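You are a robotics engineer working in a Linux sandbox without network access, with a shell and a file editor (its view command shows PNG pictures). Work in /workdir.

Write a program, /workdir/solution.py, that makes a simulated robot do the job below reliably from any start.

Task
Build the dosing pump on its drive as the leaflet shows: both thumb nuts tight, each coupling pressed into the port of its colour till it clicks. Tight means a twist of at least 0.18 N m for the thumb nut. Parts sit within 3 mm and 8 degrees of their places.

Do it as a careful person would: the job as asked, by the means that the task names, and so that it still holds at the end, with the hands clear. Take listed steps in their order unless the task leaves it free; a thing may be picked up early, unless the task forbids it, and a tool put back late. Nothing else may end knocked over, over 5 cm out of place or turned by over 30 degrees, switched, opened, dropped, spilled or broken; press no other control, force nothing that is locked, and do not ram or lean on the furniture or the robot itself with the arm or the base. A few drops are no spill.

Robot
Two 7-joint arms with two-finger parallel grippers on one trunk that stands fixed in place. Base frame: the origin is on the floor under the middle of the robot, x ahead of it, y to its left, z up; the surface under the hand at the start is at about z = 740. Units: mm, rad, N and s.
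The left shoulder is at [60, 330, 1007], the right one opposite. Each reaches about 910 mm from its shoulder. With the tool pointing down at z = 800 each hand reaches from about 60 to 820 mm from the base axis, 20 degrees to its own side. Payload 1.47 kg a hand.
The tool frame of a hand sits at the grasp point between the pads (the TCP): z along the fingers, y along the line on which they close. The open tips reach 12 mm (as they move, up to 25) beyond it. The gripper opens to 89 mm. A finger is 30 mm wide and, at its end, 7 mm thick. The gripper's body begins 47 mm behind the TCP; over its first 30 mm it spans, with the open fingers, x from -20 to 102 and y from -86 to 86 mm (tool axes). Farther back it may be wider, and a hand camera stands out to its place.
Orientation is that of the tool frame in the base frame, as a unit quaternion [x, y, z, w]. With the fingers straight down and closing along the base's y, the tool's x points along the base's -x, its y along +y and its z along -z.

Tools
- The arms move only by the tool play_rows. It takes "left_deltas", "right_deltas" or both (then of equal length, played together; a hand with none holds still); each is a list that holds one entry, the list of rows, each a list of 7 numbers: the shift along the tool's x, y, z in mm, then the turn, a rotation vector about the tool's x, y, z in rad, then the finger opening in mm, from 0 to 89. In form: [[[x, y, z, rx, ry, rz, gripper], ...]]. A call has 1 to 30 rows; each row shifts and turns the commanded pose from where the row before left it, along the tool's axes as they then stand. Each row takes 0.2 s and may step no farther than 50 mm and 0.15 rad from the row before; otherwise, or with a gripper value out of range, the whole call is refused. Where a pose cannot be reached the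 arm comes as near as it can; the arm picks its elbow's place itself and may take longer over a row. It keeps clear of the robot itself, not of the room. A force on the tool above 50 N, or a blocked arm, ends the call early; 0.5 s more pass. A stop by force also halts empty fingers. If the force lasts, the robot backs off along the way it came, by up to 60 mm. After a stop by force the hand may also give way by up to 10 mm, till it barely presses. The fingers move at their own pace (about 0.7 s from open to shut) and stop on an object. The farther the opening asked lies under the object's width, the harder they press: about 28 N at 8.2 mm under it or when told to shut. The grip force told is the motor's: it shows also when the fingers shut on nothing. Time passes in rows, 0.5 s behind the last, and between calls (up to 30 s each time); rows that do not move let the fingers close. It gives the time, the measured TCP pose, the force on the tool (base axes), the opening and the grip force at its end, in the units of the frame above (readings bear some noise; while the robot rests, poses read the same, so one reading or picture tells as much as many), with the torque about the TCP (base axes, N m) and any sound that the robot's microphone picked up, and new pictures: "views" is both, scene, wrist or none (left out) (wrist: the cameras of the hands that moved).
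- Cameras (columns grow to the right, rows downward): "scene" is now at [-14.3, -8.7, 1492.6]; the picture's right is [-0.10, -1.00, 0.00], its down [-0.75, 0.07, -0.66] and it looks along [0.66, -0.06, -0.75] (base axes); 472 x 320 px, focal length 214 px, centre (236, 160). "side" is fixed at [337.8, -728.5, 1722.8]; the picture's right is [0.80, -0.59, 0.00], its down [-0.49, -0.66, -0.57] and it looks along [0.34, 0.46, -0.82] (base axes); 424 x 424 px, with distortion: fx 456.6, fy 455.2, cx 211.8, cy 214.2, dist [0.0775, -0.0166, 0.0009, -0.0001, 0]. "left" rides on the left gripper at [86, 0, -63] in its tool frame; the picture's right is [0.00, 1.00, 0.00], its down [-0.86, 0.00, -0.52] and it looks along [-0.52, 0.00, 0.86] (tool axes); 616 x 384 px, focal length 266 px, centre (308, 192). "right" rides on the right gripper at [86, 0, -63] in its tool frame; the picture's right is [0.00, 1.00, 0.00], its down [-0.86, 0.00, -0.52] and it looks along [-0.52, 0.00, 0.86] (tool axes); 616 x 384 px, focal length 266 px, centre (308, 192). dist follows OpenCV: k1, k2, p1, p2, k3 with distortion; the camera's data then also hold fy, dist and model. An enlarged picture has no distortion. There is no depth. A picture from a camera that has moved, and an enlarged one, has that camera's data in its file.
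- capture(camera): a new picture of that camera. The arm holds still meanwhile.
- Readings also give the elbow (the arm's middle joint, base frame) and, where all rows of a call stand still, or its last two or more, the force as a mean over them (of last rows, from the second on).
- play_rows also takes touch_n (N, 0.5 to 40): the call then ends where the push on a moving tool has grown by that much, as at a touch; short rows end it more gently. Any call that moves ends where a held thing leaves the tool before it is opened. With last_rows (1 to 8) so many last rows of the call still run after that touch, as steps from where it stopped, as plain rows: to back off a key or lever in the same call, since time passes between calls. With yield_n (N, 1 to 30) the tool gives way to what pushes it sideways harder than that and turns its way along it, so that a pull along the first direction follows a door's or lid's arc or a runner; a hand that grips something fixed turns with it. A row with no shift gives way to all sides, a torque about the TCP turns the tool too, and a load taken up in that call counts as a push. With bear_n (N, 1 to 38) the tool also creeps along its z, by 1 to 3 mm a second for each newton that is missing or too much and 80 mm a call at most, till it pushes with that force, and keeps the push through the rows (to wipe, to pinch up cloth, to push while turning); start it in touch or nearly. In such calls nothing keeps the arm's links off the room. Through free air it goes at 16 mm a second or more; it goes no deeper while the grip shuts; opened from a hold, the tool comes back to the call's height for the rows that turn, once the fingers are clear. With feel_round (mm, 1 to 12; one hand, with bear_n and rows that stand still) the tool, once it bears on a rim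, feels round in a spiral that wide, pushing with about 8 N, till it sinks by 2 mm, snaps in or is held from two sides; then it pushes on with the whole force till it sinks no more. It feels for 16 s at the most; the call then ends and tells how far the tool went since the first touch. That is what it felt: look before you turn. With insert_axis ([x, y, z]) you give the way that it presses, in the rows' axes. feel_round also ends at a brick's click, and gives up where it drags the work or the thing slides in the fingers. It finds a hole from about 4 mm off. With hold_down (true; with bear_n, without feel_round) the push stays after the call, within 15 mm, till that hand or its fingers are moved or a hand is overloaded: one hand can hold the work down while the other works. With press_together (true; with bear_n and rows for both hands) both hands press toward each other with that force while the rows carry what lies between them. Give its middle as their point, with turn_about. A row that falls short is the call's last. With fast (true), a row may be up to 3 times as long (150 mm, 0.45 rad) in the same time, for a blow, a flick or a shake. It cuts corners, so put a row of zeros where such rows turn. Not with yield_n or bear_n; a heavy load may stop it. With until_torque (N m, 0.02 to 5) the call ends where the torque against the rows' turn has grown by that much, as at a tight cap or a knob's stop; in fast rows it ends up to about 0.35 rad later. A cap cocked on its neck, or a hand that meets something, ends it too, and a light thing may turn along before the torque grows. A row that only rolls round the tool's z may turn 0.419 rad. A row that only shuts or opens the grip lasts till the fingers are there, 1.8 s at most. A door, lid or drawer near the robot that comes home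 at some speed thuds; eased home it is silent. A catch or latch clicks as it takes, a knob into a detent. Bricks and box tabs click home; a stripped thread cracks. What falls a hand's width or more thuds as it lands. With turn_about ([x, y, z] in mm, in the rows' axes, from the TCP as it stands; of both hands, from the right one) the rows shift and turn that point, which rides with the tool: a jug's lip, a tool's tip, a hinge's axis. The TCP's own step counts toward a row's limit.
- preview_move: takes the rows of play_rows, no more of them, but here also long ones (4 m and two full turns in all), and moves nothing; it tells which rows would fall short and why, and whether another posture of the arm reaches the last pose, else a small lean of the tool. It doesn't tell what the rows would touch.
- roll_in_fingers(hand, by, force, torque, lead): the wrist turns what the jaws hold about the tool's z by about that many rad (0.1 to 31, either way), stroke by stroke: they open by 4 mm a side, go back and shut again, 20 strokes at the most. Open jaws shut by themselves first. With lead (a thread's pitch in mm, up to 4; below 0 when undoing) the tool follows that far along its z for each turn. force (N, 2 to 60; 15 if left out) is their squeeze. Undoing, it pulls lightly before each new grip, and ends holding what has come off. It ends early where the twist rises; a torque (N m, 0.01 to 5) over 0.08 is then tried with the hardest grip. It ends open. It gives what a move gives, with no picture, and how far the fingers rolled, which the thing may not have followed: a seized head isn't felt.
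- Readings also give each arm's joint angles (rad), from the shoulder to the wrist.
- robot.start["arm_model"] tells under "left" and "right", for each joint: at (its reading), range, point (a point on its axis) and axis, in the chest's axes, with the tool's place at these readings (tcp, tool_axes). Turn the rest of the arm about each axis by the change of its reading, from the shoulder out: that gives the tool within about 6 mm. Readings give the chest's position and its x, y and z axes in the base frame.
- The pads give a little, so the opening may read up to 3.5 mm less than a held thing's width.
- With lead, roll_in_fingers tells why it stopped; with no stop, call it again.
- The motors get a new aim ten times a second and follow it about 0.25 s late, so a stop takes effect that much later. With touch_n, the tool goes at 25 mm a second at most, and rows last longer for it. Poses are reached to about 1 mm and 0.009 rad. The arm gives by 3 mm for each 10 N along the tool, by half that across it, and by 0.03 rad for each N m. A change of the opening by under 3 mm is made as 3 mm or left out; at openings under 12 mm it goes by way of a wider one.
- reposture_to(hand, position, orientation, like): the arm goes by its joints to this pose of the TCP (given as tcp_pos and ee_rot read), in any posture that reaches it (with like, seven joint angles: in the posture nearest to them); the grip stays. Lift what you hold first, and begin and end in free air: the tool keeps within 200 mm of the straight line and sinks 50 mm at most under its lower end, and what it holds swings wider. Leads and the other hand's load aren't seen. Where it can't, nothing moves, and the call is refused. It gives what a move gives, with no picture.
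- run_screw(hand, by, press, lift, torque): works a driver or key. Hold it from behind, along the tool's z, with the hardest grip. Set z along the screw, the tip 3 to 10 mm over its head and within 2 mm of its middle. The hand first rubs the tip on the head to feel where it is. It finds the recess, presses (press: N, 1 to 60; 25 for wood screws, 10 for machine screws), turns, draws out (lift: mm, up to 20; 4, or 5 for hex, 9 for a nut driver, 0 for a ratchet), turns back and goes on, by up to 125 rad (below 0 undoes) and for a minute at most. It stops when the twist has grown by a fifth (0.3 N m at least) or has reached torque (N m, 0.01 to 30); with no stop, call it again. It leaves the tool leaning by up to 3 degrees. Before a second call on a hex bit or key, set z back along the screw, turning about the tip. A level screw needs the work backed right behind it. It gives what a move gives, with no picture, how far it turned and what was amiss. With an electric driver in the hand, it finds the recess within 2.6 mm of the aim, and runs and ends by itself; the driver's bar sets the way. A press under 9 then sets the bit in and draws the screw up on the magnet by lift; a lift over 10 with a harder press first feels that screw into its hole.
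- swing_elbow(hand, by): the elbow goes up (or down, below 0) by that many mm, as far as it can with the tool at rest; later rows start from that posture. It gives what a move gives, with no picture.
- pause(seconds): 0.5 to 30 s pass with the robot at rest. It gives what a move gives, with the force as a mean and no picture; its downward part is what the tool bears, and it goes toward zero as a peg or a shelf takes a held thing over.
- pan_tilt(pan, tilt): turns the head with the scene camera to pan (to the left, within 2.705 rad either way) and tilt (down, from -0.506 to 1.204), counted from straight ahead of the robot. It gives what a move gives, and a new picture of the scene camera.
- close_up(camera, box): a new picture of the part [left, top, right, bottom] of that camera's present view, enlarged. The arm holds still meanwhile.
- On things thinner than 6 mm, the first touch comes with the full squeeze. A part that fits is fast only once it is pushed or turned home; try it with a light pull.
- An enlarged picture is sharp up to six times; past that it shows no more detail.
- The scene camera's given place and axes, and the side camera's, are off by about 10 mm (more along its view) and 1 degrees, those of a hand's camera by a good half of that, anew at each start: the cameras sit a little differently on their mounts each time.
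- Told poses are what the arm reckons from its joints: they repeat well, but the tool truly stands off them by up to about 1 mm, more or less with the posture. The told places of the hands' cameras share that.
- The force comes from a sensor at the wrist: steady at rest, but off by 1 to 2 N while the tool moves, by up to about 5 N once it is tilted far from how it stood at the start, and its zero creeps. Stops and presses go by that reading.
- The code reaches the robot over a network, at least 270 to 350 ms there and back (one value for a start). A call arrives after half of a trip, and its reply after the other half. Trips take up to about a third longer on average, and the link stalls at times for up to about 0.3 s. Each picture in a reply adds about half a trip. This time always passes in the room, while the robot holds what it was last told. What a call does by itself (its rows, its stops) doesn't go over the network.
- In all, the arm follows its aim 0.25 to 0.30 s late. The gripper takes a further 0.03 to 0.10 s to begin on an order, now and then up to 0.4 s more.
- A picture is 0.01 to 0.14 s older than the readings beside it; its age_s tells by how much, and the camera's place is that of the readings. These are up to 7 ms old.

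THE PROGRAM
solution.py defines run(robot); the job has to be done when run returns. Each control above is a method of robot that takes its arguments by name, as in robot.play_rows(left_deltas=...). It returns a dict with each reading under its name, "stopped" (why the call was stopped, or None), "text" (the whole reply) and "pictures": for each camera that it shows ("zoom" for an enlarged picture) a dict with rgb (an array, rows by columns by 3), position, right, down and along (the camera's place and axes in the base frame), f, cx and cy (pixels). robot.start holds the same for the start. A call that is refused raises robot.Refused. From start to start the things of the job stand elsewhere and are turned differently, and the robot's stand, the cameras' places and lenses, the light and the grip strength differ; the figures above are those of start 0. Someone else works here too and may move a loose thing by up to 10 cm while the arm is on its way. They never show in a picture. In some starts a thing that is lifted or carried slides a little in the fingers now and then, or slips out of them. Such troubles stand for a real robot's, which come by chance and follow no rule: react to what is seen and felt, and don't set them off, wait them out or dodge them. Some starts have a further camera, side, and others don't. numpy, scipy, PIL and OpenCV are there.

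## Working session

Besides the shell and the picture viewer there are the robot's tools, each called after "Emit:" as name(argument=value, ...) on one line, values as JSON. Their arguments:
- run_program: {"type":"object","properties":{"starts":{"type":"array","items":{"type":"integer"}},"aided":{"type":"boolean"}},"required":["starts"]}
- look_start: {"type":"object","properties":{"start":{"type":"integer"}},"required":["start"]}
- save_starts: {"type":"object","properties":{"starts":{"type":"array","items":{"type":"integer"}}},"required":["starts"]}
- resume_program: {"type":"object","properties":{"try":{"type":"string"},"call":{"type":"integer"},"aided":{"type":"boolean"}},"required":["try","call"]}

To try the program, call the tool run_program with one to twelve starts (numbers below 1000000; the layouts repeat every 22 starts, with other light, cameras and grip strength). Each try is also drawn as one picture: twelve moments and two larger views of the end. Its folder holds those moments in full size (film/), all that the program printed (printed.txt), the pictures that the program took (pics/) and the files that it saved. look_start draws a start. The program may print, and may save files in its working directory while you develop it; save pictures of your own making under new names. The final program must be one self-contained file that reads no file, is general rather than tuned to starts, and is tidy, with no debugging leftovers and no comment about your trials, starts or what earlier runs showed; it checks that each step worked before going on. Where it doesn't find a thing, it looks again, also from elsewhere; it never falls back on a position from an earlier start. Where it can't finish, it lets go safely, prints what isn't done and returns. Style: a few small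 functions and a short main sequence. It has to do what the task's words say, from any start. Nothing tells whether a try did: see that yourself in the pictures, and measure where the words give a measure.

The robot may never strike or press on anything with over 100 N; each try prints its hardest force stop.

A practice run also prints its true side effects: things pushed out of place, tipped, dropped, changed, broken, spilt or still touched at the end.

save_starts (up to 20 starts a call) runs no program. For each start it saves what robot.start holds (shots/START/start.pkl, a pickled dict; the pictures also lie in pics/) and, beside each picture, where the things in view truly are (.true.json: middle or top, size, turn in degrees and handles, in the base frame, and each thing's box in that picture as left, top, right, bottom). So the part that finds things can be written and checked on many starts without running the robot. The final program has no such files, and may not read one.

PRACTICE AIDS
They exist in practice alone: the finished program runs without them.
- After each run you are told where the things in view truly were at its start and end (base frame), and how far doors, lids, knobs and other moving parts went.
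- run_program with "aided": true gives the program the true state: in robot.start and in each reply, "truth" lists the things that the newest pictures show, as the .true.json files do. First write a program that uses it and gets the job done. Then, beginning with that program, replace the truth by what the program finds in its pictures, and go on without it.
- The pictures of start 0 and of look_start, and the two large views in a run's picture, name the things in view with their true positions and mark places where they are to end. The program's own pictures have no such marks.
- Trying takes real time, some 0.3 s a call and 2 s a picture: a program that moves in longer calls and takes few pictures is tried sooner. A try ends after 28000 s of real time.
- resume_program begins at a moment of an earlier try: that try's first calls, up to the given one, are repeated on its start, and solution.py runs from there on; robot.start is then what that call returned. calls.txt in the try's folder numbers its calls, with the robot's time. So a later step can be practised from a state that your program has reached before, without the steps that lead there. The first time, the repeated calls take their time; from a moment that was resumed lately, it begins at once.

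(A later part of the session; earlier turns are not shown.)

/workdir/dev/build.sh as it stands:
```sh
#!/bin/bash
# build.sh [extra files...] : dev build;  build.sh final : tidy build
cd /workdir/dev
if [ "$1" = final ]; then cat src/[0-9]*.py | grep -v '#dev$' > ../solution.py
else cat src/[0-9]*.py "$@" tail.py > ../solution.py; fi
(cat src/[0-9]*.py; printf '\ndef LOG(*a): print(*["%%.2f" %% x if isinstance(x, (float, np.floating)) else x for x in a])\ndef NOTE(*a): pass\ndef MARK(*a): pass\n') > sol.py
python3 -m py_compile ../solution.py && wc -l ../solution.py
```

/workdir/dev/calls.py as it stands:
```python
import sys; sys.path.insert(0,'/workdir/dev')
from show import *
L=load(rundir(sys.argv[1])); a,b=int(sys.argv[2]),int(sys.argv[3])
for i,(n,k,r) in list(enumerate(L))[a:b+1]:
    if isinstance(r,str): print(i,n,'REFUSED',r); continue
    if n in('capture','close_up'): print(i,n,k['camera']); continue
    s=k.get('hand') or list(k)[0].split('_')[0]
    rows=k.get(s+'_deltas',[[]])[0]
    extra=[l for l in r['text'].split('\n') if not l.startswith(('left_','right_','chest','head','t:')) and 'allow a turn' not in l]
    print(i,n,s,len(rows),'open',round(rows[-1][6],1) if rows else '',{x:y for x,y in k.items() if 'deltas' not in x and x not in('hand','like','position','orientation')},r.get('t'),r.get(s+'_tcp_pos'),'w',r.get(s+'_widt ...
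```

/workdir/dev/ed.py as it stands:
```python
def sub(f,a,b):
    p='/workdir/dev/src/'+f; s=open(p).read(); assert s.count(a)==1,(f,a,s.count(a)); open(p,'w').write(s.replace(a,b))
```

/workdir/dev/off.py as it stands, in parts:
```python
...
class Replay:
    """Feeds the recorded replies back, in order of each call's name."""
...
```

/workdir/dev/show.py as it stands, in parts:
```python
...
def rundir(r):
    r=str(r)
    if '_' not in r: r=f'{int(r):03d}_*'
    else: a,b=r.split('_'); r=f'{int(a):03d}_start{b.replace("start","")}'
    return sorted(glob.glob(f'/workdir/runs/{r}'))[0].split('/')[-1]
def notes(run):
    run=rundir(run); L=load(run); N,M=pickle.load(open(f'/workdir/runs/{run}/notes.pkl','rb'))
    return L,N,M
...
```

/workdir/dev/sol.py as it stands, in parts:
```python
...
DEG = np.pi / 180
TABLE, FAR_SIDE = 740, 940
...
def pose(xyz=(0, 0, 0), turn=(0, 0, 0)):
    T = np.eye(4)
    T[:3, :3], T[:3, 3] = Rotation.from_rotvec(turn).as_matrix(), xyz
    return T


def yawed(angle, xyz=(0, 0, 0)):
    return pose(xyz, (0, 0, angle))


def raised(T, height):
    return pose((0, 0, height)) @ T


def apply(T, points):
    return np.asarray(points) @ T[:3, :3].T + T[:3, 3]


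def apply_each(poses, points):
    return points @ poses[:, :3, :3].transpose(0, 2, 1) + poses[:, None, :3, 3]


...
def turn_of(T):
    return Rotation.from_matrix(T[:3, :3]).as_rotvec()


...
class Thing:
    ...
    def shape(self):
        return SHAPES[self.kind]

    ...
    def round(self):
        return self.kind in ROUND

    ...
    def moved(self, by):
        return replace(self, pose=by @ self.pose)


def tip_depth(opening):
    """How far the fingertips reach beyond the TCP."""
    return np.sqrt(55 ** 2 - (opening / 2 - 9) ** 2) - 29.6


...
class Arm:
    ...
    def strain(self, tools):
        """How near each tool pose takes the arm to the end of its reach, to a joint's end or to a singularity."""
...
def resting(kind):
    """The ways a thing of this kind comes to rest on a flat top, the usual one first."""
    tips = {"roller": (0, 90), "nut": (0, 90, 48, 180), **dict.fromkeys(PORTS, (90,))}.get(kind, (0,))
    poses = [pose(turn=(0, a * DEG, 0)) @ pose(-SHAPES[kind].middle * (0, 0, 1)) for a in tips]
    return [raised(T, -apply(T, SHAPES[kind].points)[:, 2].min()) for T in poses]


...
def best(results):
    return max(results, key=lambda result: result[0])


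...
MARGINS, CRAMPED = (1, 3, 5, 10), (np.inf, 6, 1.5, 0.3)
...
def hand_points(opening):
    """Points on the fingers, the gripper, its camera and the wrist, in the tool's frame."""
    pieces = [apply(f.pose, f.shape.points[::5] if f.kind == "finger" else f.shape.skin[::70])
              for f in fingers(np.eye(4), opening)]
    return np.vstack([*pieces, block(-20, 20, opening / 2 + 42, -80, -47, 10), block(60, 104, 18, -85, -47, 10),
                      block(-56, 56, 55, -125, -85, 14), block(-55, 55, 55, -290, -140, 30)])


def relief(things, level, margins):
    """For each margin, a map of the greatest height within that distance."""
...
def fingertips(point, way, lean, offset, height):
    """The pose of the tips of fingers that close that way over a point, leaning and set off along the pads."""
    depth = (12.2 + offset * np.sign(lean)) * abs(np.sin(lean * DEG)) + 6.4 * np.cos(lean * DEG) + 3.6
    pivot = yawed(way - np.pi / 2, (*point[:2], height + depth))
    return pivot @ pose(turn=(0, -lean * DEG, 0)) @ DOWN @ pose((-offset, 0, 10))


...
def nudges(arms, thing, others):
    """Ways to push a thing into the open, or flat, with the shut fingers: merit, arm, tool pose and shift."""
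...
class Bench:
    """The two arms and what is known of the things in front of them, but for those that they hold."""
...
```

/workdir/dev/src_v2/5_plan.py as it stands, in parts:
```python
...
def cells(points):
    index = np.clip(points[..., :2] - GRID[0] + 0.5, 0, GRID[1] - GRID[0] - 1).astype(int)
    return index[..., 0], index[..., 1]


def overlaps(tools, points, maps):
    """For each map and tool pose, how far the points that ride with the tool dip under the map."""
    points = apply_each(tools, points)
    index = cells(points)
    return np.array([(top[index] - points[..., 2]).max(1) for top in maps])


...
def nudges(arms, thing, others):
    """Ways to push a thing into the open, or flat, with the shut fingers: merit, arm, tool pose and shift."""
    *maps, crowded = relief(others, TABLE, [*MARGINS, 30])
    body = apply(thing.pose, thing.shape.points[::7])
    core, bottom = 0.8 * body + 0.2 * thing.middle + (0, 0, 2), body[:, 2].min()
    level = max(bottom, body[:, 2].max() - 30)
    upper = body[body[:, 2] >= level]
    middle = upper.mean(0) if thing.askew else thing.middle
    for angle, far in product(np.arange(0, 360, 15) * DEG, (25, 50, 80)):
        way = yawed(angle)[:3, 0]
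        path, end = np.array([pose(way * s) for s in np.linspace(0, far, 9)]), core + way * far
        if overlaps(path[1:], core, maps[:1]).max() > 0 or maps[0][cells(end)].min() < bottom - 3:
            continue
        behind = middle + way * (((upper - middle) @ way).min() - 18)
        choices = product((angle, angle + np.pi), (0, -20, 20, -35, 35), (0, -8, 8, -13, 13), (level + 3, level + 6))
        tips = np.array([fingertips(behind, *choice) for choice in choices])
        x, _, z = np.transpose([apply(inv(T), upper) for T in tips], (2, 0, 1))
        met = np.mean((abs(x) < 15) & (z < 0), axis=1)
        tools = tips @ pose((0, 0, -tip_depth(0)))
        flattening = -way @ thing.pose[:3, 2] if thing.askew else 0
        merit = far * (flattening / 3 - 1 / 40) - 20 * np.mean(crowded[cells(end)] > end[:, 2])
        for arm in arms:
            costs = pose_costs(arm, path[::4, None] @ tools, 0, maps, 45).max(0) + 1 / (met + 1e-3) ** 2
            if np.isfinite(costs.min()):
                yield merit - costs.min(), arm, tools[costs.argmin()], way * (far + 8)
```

View /tmp/s.png

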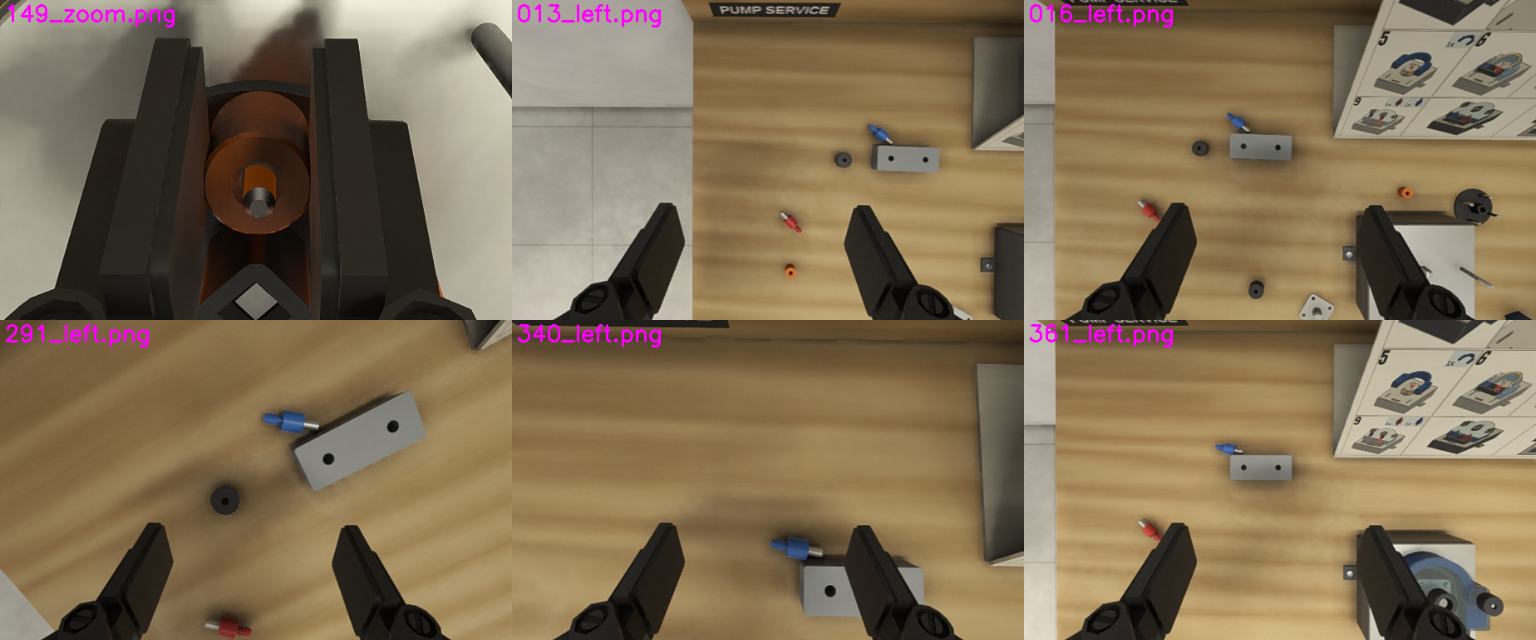

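```bash
cd /workdir; python3 dev/calls.py 054_start43 256 277 | cut -c1-190; python3 dev/calls.py 032_start21 316 321 | cut -c1-190; python3 dev/show.py 54_43 264-282 3 0.8
```

```text
256 play_rows right 19 open 38.5 {} 926.0 [539.8, -539.7, 930.3] w 38.5 g 0.0 F [0.2, 0.4, 0.3]  []
257 reposture_to right 0 open  {} 927.5 [539.8, -539.7, 930.6] w 38.5 g 0.0 F [0.2, 0.4, 0.1]  []
258 play_rows left 30 open 0.0 {} 934.5 [822.0, 49.7, 819.5] w 0.0 g 22.4 F [-0.2, 0.1, 0.6]  []
259 play_rows left 3 open 0.0 {} 936.0 [831.7, 32.6, 815.1] w 0.0 g 23.2 F [-0.2, 0.0, 0.1]  []
260 play_rows left 30 open 0.0 {'touch_n': 3} 942.9 [832.9, 32.7, 771.7] w 0.0 g 23.1 F [-0.2, -0.2, 0.2]  []
261 play_rows left 1 open 0.0 {'touch_n': 3} 944.0 [832.9, 32.8, 770.7] w 0.0 g 22.7 F [-0.4, -0.1, 0.1]  []
262 play_rows left 30 open 0.0 {'touch_n': 5} 948.7 [832.7, 82.5, 770.2] w 0.0 g 22.8 F [0.0, 0.0, 0.1]  ["stopped in row 19 (left hand): the force on the tool changed by as much as was aske
263 play_rows left 2 open 0.0 {} 950.0 [832.4, 77.5, 770.2] w 0.0 g 22.5 F [-0.1, -0.1, 0.2]  []
264 play_rows left 8 open 0.0 {} 952.5 [832.4, 77.1, 840.2] w 0.0 g 22.4 F [0.0, 0.0, -0.1]  []
265 play_rows left 3 open 89.0 {} 954.6 [832.5, 77.2, 840.6] w 88.9 g 0.2 F [-0.2, -0.3, 0.0]  []
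266 close_up left
267 capture left
268 play_rows left 3 open 0.0 {} 962.5 [832.5, 77.1, 840.6] w 0.0 g 20.3 F [-0.2, 0.0, 0.0]  []
269 play_rows left 6 open 0.0 {} 964.7 [832.1, 55.7, 816.4] w 0.0 g 21.0 F [-0.1, -0.4, 0.1]  []
270 swing_elbow left 0 open  {'by': 250} 965.9 [832.2, 55.8, 816.6] w 0.0 g 21.3 F [-0.2, -0.2, 0.1]  ['left hand out of reach, approached as far as the arm can: row 1']
271 play_rows left 30 open 0.0 {'touch_n': 3} 972.8 [833.8, 56.1, 772.8] w 0.0 g 20.9 F [-0.3, -0.4, 0.2]  []
272 play_rows left 1 open 0.0 {'touch_n': 3} 973.9 [833.6, 56.0, 772.0] w 0.0 g 21.2 F [-0.1, -0.4, 0.0]  []
273 play_rows left 20 open 0.0 {'touch_n': 5} 978.8 [818.6, 111.9, 771.2] w 0.0 g 20.8 F [-0.2, -0.2, 0.3]  []
274 play_rows left 2 open 0.0 {} 980.1 [820.0, 106.8, 771.3] w 0.0 g 21.3 F [0.0, -0.3, 0.2]  []
275 play_rows left 8 open 0.0 {} 982.6 [819.6, 107.1, 842.5] w 0.0 g 21.0 F [-0.5, -0.3, 0.3]  []
276 play_rows left 3 open 89.0 {} 984.7 [819.3, 107.1, 841.9] w 88.9 g 0.0 F [-0.2, -0.4, 0.2]  []
277 close_up left
6Traceback (most recent call last):
  File "/workdir/dev/calls.py", line 3, in <module>
    L=load(rundir(sys.argv[1])); a,b=int(sys.argv[2]),int(sys.argv[3])
  File "/workdir/dev/off.py", line 11, in load
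    def load(run): return pickle.load(open(f'/workdir/runs/{run}/log.pkl','rb'))
                                      ~~~~^^^^^^^^^^^^^^^^^^^^^^^^^^^^^^^^^^^^^
FileNotFoundError: [Errno 2] No such file or directory: '/workdir/runs/032_start21/log.pkl'
```

View /tmp/s.png

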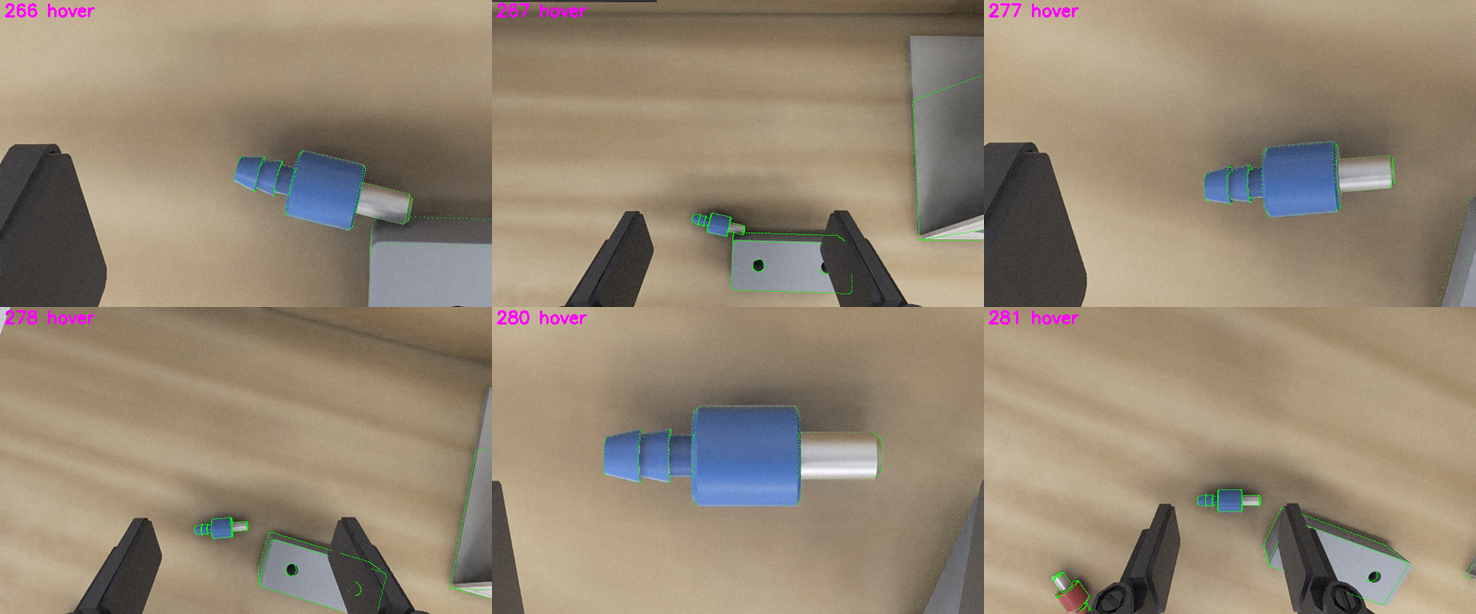

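```bash
cd /workdir/dev; cat > t_nudge.py <<'EOF'
import sys,time; from show import *
from multiprocessing import Pool
L,N,M=notes('54_43'); n=[n for n in N if n['call']==266][0]
T=[Thing(*t) for t in n['things']]; c,others=T[0],T[1:]; h=[t for t in others if t.kind=='holder'][0]
b=Bench(Replay(rundir('57_100')))
def one(a):
    yaw,y,gap=a; H=h.pose if h.pose[0,0]>0 else h.pose@yawed(np.pi)
    t=Thing(c.kind,yawed(yaw*DEG)@resting(c.kind)[0]); x=20+gap-apply(t.pose,t.shape.points)[:,0].min()
    t=t.moved(H@pose((x,y,0))); t0=time.time()
    w=list(nudges(b.arms,t,others))
    return f"{a}:"+("%.0f %s"%(best(w)[0],best(w)[3][:2].round().astype(int)) if w else 'NONE')
with Pool(2) as p: print(' | '.join(p.map(one,list(product((90,75,52,270),(0,25),(1,-1,-3))))))
EOF
time OMP_NUM_THREADS=1 python3 t_nudge.py
```

```text
(90, 0, 1):-39 [ 0 33] | (90, 0, -1):NONE | (90, 0, -3):NONE | (90, 25, 1):-19 [ 0 88] | (90, 25, -1):NONE | (90, 25, -3):NONE | (75, 0, 1):-35 [ 0 33] | (75, 0, -1):NONE | (75, 0, -3):NONE | (75, 25, 1):-20 [ 0 88] | (75, 25, -1):NONE | (75, 25, -3):NONE | (52, 0, 1):-35 [  0 -33] | (52, 0, -1):-33 [  0 -88] | (52, 0, -3):NONE | (52, 25, 1):-17 [ 0 88] | (52, 25, -1):-17 [ 0 88] | (52, 25, -3):NONE | (270, 0, 1):NONE | (270, 0, -1):NONE | (270, 0, -3):NONE | (270, 25, 1):NONE | (270, 25, -1):NONE | (270, 25, -3):NONE
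real	0m8.720s
user	0m16.048s
sys	0m0.252s
```

```bash
cd /workdir/dev; cat > /tmp/e.py <<'EOF'
from ed import sub
sub('5_plan.py','''    core, bottom = 0.8 * body + 0.2 * thing.middle + (0, 0, 2), body[:, 2].min()
''','''    bottom = body[:, 2].min()
''')
sub('5_plan.py','''    for angle, far in product(np.arange(0, 360, 15) * DEG, (25, 50, 80)):''','''    for angle, far in product(np.arange(0, 360, 5) * DEG, (25, 50, 80)):''')
sub('5_plan.py','''core + way * far
        if overlaps(path[1:], core, maps[:1]).max() > 0 or maps''','''body + way * far + (0, 0, 2)
        blocked = np.mean(maps[0][cells(apply_each(path, body))] > body[:, 2] + 3, axis=1)
        if blocked.max() > blocked[0] + 0.05 or maps''')
EOF
PYTHONPATH=. python3 /tmp/e.py; ./build.sh; time OMP_NUM_THREADS=1 python3 t_nudge.py
```

```text
1715 ../solution.py
(90, 0, 1):-39 [ 0 33] | (90, 0, -1):NONE | (90, 0, -3):NONE | (90, 25, 1):-20 [-8 88] | (90, 25, -1):NONE | (90, 25, -3):NONE | (75, 0, 1):-30 [ 8 88] | (75, 0, -1):-40 [ 0 33] | (75, 0, -3):NONE | (75, 25, 1):-21 [ 0 88] | (75, 25, -1):-39 [ 0 33] | (75, 25, -3):NONE | (52, 0, 1):-20 [15 87] | (52, 0, -1):-22 [ 8 88] | (52, 0, -3):-23 [ 8 88] | (52, 25, 1):-16 [ 8 88] | (52, 25, -1):-16 [ 8 88] | (52, 25, -3):-17 [ 8 88] | (270, 0, 1):-39 [ 0 33] | (270, 0, -1):NONE | (270, 0, -3):NONE | (270, 25, 1):-38 [ 0 33] | (270, 25, -1):NONE | (270, 25, -3):NONE
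real	0m18.982s
user	0m36.089s
sys	0m0.276s
```

```bash
cd /workdir/dev; cat > /tmp/t.py <<'EOF'
exec(open('t_nudge.py').read().split('def one')[0])
H=h.pose if h.pose[0,0]>0 else h.pose@yawed(np.pi); print(H[:3,3],turn_of(H)/DEG)
t=Thing(c.kind,yawed(90*DEG)@resting(c.kind)[0]); t=t.moved(H@pose((20-1+8.3,25,0))); print(t.middle)
maps=relief(others,TABLE,MARGINS); arm=b.arms[0]; body=apply(t.pose,t.shape.points[::7])
for ang in (85,90):
  angle=ang*DEG; way=yawed(angle)[:3,0]; behind=t.middle+way*(((body-t.middle)@way).min()-18)
  path=np.array([pose(way*s) for s in np.linspace(0,80,9)]); print(ang,np.mean(maps[0][cells(apply_each(path, body))] > body[:, 2] + 3, axis=1).round(2))
  for a in (angle,angle+np.pi):
    for lean in (-20,-10,0,10,20):
      o=[]
      for off in (-16,-13,-8,0,8,13,16):
        tips=fingertips(behind,a,lean,off,743); T=path[::4]@tips@pose((0,0,-tip_depth(0)))
        x,_,z=apply(inv(tips),body).T
        o.append('%d/%.0f/%d/%.2f'%(off,max(arm.strain(T).max(),arm.strain(raised(T,45)).max()),(overlaps(T,hand_points(0),maps)>-0.5).any(1).sum(),np.mean((abs(x)<15)&(z<0))))
      if not all('inf' in x for x in o): print(round(a/DEG),lean,' '.join(o))
EOF
OMP_NUM_THREADS=1 PYTHONPATH=. python3 /tmp/t.py
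```

```text
Traceback (most recent call last):
  File "/tmp/t.py", line 1, in <module>
    exec(open('t_nudge.py').read().split('def one')[0])
    ~~~~^^^^^^^^^^^^^^^^^^^^^^^^^^^^^^^^^^^^^^^^^^^^^^^
  File "<string>", line 1, in <module>
  File "/workdir/dev/show.py", line 3, in <module>
    from off import *
  File "/workdir/dev/off.py", line 1, in <module>
    import sys,pickle,glob,cv2,numpy as np
ModuleNotFoundError: No module named 'cv2'
```

```bash
cd /workdir/dev; cp /tmp/t.py t_n2.py; OMP_NUM_THREADS=1 python3 t_n2.py
```

```text
[788.    31.85 737.02] [ 0.02 -0.01 -2.  ]
[816.16  55.88 745.34]
85 [0.09 0.07 0.02 0.   0.   0.   0.   0.   0.  ]
85 20 -16/inf/3/0.20 -13/inf/4/0.37 -8/inf/4/0.51 0/inf/4/0.45 8/inf/4/0.23 13/inf/4/0.11 16/3/4/0.08
90 [0.09 0.09 0.06 0.01 0.   0.   0.   0.   0.  ]
```

```bash
cd /workdir/dev; sed -i "s/57_100/54_43/; s/product((90,75,52,270),(0,25),(1,-1,-3))/product((88,75,52),(38,52),(1,-1,-3))/; s/H@pose((x,y,0))/H@pose((x,y,3))/" t_nudge.py; OMP_NUM_THREADS=1 python3 t_nudge.py; mv src src_new; cp -r src_v2 src; ./build.sh; OMP_NUM_THREADS=1 python3 t_nudge.py; rm -r src; mv src_new src; ./build.sh
```

```text
(88, 38, 1):-13 [ 0 88] | (88, 38, -1):-19 [ 0 88] | (88, 38, -3):-36 [-3 33] | (88, 52, 1):-8 [-15  87] | (88, 52, -1):-14 [-15  87] | (88, 52, -3):-16 [-10  57] | (75, 38, 1):-8 [-8 88] | (75, 38, -1):-14 [-8 88] | (75, 38, -3):-20 [-8 88] | (75, 52, 1):-8 [-5 58] | (75, 52, -1):-9 [-5 58] | (75, 52, -3):-14 [-5 58] | (52, 38, 1):-9 [ 0 88] | (52, 38, -1):-9 [ 0 88] | (52, 38, -3):-10 [ 8 88] | (52, 52, 1):-8 [ 0 58] | (52, 52, -1):-8 [ 0 58] | (52, 52, -3):-8 [ 0 58]
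1714 ../solution.py
(88, 38, 1):-13 [ 0 88] | (88, 38, -1):NONE | (88, 38, -3):NONE | (88, 52, 1):-12 [-15  56] | (88, 52, -1):-18 [ 0 58] | (88, 52, -3):-33 [ 23 -85] | (75, 38, 1):-9 [ 0 88] | (75, 38, -1):NONE | (75, 38, -3):NONE | (75, 52, 1):-8 [ 0 58] | (75, 52, -1):-26 [  9 -32] | (75, 52, -3):-24 [ 23 -85] | (52, 38, 1):-9 [ 0 88] | (52, 38, -1):-19 [ 15 -56] | (52, 38, -3):-27 [ 15 -56] | (52, 52, 1):-8 [ 0 58] | (52, 52, -1):-8 [ 0 58] | (52, 52, -3):-20 [ 15 -56]
1715 ../solution.py
```

```bash
cd /workdir/dev; sed -i 's/> body\[:, 2\] + 3, axis=1)/> body[:, 2] + 1, axis=1)/; s/blocked\[0\] + 0.05/blocked[0] + 0.02/' src/5_plan.py; ./build.sh; OMP_NUM_THREADS=1 python3 t_nudge.py; cd ../runs; python3 - <<'EOF'
import cv2,glob,numpy as np
F=[f'068_start73/pics/{n}_zoom.png' for n in (182,184,193,200,205,208,218,225)]
ims=[]
for f in F:
    im=cv2.imread(f); cv2.putText(im,f.split('/')[-1],(5,25),0,.9,(255,0,255),2); ims.append(cv2.resize(im,(400,250)))
cv2.imwrite('/tmp/s.png',np.vstack([np.hstack(ims[i:i+4]) for i in range(0,len(ims),4)]))
EOF
```

```text
1715 ../solution.py
(88, 38, 1):-13 [ 0 88] | (88, 38, -1):-19 [ 0 88] | (88, 38, -3):-36 [-3 33] | (88, 52, 1):-8 [-15  87] | (88, 52, -1):-14 [-15  87] | (88, 52, -3):-21 [-5 58] | (75, 38, 1):-9 [ 0 88] | (75, 38, -1):-15 [ 0 88] | (75, 38, -3):-20 [-8 88] | (75, 52, 1):-8 [-5 58] | (75, 52, -1):-9 [-5 58] | (75, 52, -3):-14 [-5 58] | (52, 38, 1):-9 [ 0 88] | (52, 38, -1):-9 [ 0 88] | (52, 38, -3):-10 [ 8 88] | (52, 52, 1):-8 [ 0 58] | (52, 52, -1):-8 [ 0 58] | (52, 52, -3):-8 [ 0 58]
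```

View /tmp/s.png

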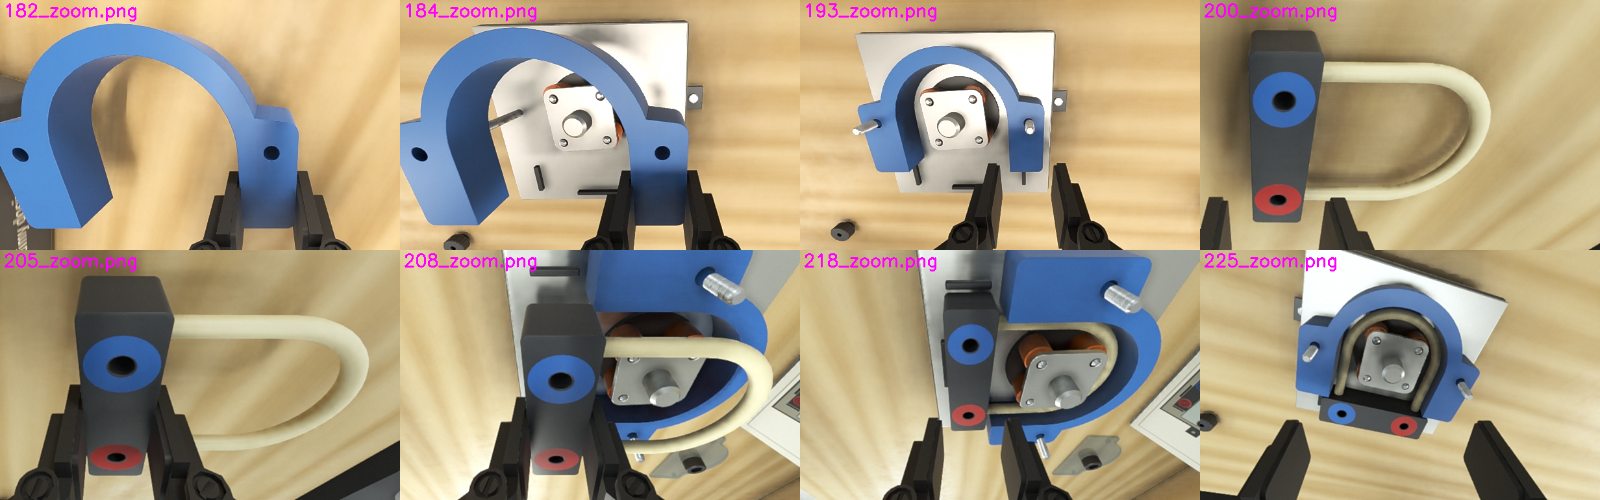

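Emit:
run_program(starts=[65,70,131,135])

```text
start 65: the program ran to its end; ended at 1427 s after 470 calls; force stops 0; side effects: none; picture: runs/069_start65/film.png
truly, at the start (base frame, mm): pump rotor middle [689.0, -331.0, 753.0], turned -159.0 degrees; pump roller middle [602.0, 221.0, 748.0], turned -109.0 degrees; pump roller middle [421.0, -46.0, 748.0], turned 35.0 degrees; pump roller middle [715.0, -211.0, 748.0], turned 90.0 degrees; pump roller middle [482.0, 167.0, 748.0], turned -119.0 degrees; rotor plate middle [511.0, -63.0, 750.0], turned -120.0 degrees; pump housing middle [443.0, -362.0, 753.0], turned 109.0 degrees; tube cassette middle [456.0, -609.0, 752.0], turned 82.0 degrees; pump cover middle [691.0, -531.0, 750.0], turned 29.0 degrees; thumb nut middle [789.0, 133.0, 749.0], turned 55.0 degrees; thumb nut middle [553.0, 40.0, 749.0], turned 161.0 degrees; inlet coupling middle [832.0, 70.0, 748.0], turned 52.0 degrees; outlet coupling middle [684.0, 220.0, 748.0], turned -135.0 degrees
truly, at the end (base frame, mm): pump rotor middle [610.0, -209.0, 808.0], turned -90.0 degrees; pump roller middle [594.0, -226.0, 807.0], turned 50.0 degrees; pump roller middle [594.0, -193.0, 807.0], turned 45.0 degrees; pump roller middle [626.0, -193.0, 807.0], turned -135.0 degrees; rotor plate middle [610.0, -209.0, 826.0], turned -180.0 degrees; pump housing middle [616.0, -210.0, 808.0], turned -90.0 degrees; tube cassette middle [596.0, -211.0, 807.0], turned -90.0 degrees; pump cover middle [616.0, -210.0, 832.0], turned -90.0 degrees; thumb nut middle [610.0, -268.0, 835.0], turned 10.0 degrees; thumb nut middle [610.0, -152.0, 835.0], turned 148.0 degrees; inlet coupling middle [552.0, -181.0, 828.0], turned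 -175.0 degrees; outlet coupling middle [553.0, -241.0, 828.0], turned -164.0 degrees; leaflet middle [901.0, -301.0, 873.0], turned -90.0 degrees
nut, try 1: the nut does not sit in its place
inlet coupling, try 1: no hand gets at the inlet coupling
calls 471 cpu 158

start 70: the program ran to its end; ended at 2018 s after 721 calls; force stops 0; side effects: none; picture: runs/069_start70/film.png
truly, at the start (base frame, mm): pump rotor middle [477.0, -13.0, 753.0], turned 27.0 degrees; pump roller middle [819.0, 377.0, 748.0], turned 33.0 degrees; pump roller middle [496.0, 161.0, 748.0], turned -128.0 degrees; pump roller middle [748.0, 353.0, 748.0], turned -127.0 degrees; pump roller middle [773.0, 90.0, 748.0], turned -51.0 degrees; rotor plate middle [805.0, -8.0, 750.0], turned 113.0 degrees; pump housing middle [600.0, -149.0, 753.0], turned -14.0 degrees; tube cassette middle [613.0, -411.0, 752.0], turned -134.0 degrees; pump cover middle [756.0, -214.0, 750.0], turned -85.0 degrees; thumb nut middle [697.0, 327.0, 749.0], turned -168.0 degrees; thumb nut middle [676.0, 242.0, 749.0], turned 10.0 degrees; inlet coupling middle [763.0, 131.0, 748.0], turned -106.0 degrees; outlet coupling middle [626.0, 348.0, 748.0], turned -65.0 degrees
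truly, at the end (base frame, mm): pump rotor middle [660.0, -10.0, 808.0], turned -2.0 degrees; pump roller middle [675.0, -26.0, 807.0], turned -15.0 degrees; pump roller middle [676.0, 6.0, 807.0], turned -123.0 degrees; pump roller middle [644.0, 7.0, 807.0], turned -115.0 degrees; pump roller middle [643.0, -25.0, 807.0], turned -155.0 degrees; rotor plate middle [660.0, -10.0, 826.0], turned 88.0 degrees; pump housing middle [666.0, -10.0, 808.0], turned -90.0 degrees; tube cassette middle [645.0, -10.0, 807.0], turned -90.0 degrees; pump cover middle [666.0, -9.0, 832.0], turned -90.0 degrees; thumb nut middle [660.0, 48.0, 835.0], turned 175.0 degrees; thumb nut middle [660.0, -68.0, 835.0], turned -17.0 degrees; inlet coupling middle [601.0, 19.0, 828.0], turned -133.0 degrees; outlet coupling middle [601.0, -41.0, 828.0], turned -149.0 degrees; coupling holder middle [770.0, 270.0, 751.0], turned -90.0 degrees
housing, try 1: cannot make out how the housing sits in the fingers
housing, try 2: the right arm did not arrive
housing, try 3: the hand met something on its way down to the housing
housing, try 4: the housing slipped out of the fingers
inlet coupling, try 1: the inlet coupling slipped out of the fingers
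inlet coupling, try 2: the hand met something on its way down to the inlet coupling
inlet coupling, try 3: the hand met something on its way down to the inlet coupling
calls 722 cpu 367

start 131: the program ran to its end; ended at 1490 s after 515 calls; force stops 0; side effects: none; picture: runs/069_start131/film.png
truly, at the start (base frame, mm): pump rotor middle [689.0, -331.0, 753.0], turned -159.0 degrees; pump roller middle [602.0, 221.0, 748.0], turned -109.0 degrees; pump roller middle [421.0, -46.0, 748.0], turned 35.0 degrees; pump roller middle [715.0, -211.0, 748.0], turned 90.0 degrees; pump roller middle [482.0, 167.0, 748.0], turned -119.0 degrees; rotor plate middle [511.0, -63.0, 750.0], turned -120.0 degrees; pump housing middle [443.0, -362.0, 753.0], turned 109.0 degrees; tube cassette middle [456.0, -609.0, 752.0], turned 82.0 degrees; pump cover middle [691.0, -531.0, 750.0], turned 29.0 degrees; thumb nut middle [789.0, 133.0, 749.0], turned 55.0 degrees; thumb nut middle [553.0, 40.0, 749.0], turned 161.0 degrees; inlet coupling middle [832.0, 70.0, 748.0], turned 52.0 degrees; outlet coupling middle [684.0, 220.0, 748.0], turned -135.0 degrees; coupling holder middle [791.0, 32.0, 751.0], turned -92.0 degrees
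truly, at the end (base frame, mm): pump rotor middle [610.0, -209.0, 808.0], turned -90.0 degrees; pump roller middle [626.0, -225.0, 807.0], turned 162.0 degrees; pump roller middle [594.0, -226.0, 807.0], turned 50.0 degrees; pump roller middle [594.0, -193.0, 807.0], turned 41.0 degrees; pump roller middle [626.0, -193.0, 807.0], turned -136.0 degrees; rotor plate middle [610.0, -210.0, 826.0], turned 180.0 degrees; pump housing middle [616.0, -210.0, 808.0], turned -90.0 degrees; tube cassette middle [597.0, -210.0, 807.0], turned -90.0 degrees; pump cover middle [616.0, -210.0, 832.0], turned -90.0 degrees; thumb nut middle [610.0, -152.0, 835.0], turned 39.0 degrees; thumb nut middle [610.0, -268.0, 835.0], turned 134.0 degrees; inlet coupling middle [553.0, -180.0, 829.0], turned 138.0 degrees; outlet coupling middle [553.0, -240.0, 829.0], turned -165.0 degrees; leaflet middle [901.0, -301.0, 873.0], turned -90.0 degrees
nut, try 1: the nut slipped out of the fingers
nut, try 1: the nut does not go on
nut, try 2: the nut slipped out of the fingers
calls 516 cpu 157

start 135: the program ran to its end; ended at 1166 s after 385 calls; force stops 1, the hardest at 50 N; side effects: none; picture: runs/069_start135/film.png
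truly, at the start (base frame, mm): pump rotor middle [434.0, -37.0, 753.0], turned -92.0 degrees; pump roller middle [512.0, -49.0, 748.0], turned -16.0 degrees; pump roller middle [751.0, 125.0, 748.0], turned 81.0 degrees; pump roller middle [695.0, 372.0, 748.0], turned 152.0 degrees; pump roller middle [783.0, 177.0, 748.0], turned 10.0 degrees; rotor plate middle [576.0, 432.0, 750.0], turned 6.0 degrees; pump housing middle [680.0, -223.0, 753.0], turned 170.0 degrees; tube cassette middle [851.0, -303.0, 752.0], turned 167.0 degrees; pump cover middle [607.0, -436.0, 750.0], turned 36.0 degrees; thumb nut middle [699.0, 307.0, 749.0], turned 111.0 degrees; thumb nut middle [584.0, 180.0, 749.0], turned 13.0 degrees; inlet coupling middle [686.0, 89.0, 748.0], turned 56.0 degrees; outlet coupling middle [818.0, 352.0, 748.0], turned 11.0 degrees
truly, at the end (base frame, mm): pump rotor middle [660.0, -10.0, 808.0], turned -88.0 degrees; pump roller middle [675.0, 7.0, 807.0], turned -56.0 degrees; pump roller middle [644.0, -27.0, 807.0], turned -11.0 degrees; pump roller middle [643.0, 6.0, 807.0], turned 123.0 degrees; pump roller middle [677.0, -25.0, 807.0], turned -19.0 degrees; rotor plate middle [660.0, -10.0, 826.0], turned -88.0 degrees; pump housing middle [665.0, -11.0, 808.0], turned -90.0 degrees; tube cassette middle [646.0, -11.0, 807.0], turned -90.0 degrees; pump cover middle [665.0, -11.0, 832.0], turned -90.0 degrees; thumb nut middle [660.0, -68.0, 835.0], turned 84.0 degrees; thumb nut middle [660.0, 48.0, 835.0], turned 4.0 degrees; inlet coupling middle [602.0, 19.0, 829.0], turned -26.0 degrees; outlet coupling middle [602.0, -41.0, 828.0], turned 109.0 degrees; coupling holder middle [770.0, 270.0, 751.0], turned -90.0 degrees
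outlet coupling, try 1: the outlet coupling slipped out of the fingers
calls 386 cpu 122
```

```bash
cd /workdir && ls && ls dev && wc -l dev/src/*.py && ls -d runs/069* tries/069* 2>/dev/null; diff -r dev/src dev/src_v2
```

```text
__pycache__
dev
pics
runs
shots
solution.py
start0
ba.py
ba2.py
base.py
bias.py
brief.py
build.sh
calls.py
carries.py
d.sh
drive0.pkl
drops.py
ed.py
feels.py
final_v1.py
final_v2.py
finger.pkl
grid.py
kin.py
m_drive.py
m_finger.py
m_nut.py
m_nut2.py
m_parts.py
m_parts2.py
mk_cases.py
mk_cases2.py
mk_cases3.py
mk_surveys.py
mock.py
multi.py
nuts.py
off.py
resume.py
resume_at.py
see.py
sheet.py
show.py
slips.py
sol.py
src
src_v1
src_v2
stops.py
story.py
t_calib.py
t_drive.py
t_fallen.py
t_fallen3.py
t_find.py
t_inspect.py
t_inspect2.py
t_load.py
t_lying.py
t_n2.py
t_nudge.py
t_nutpose.py
t_nutpose2.py
t_plan.py
t_plan2.py
t_tumble.py
tail.py
tr.py
truth.py
tumble.py
worlds0.pkl
worlds1.pkl
x_drop.py
x_one.py
x_survey.py
x_tip.py
  273 dev/src/1_geometry.py
  152 dev/src/2_vision.py
  169 dev/src/3_arm.py
  266 dev/src/4_find.py
  174 dev/src/5_plan.py
  620 dev/src/6_job.py
 1654 total
runs/069_start131
runs/069_start135
runs/069_start65
runs/069_start70
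diff -r dev/src/5_plan.py dev/src_v2/5_plan.py
153c153
<     bottom = body[:, 2].min()
---
>     core, bottom = 0.8 * body + 0.2 * thing.middle + (0, 0, 2), body[:, 2].min()
157c157
<     for angle, far in product(np.arange(0, 360, 5) * DEG, (25, 50, 80)):
---
>     for angle, far in product(np.arange(0, 360, 15) * DEG, (25, 50, 80)):
159,161c159,160
<         path, end = np.array([pose(way * s) for s in np.linspace(0, far, 9)]), body + way * far + (0, 0, 2)
<         blocked = np.mean(maps[0][cells(apply_each(path, body))] > body[:, 2] + 1, axis=1)
<         if blocked.max() > blocked[0] + 0.02 or maps[0][cells(end)].min() < bottom - 3:
---
>         path, end = np.array([pose(way * s) for s in np.linspace(0, far, 9)]), core + way * far
>         if overlaps(path[1:], core, maps[:1]).max() > 0 or maps[0][cells(end)].min() < bottom - 3:
```

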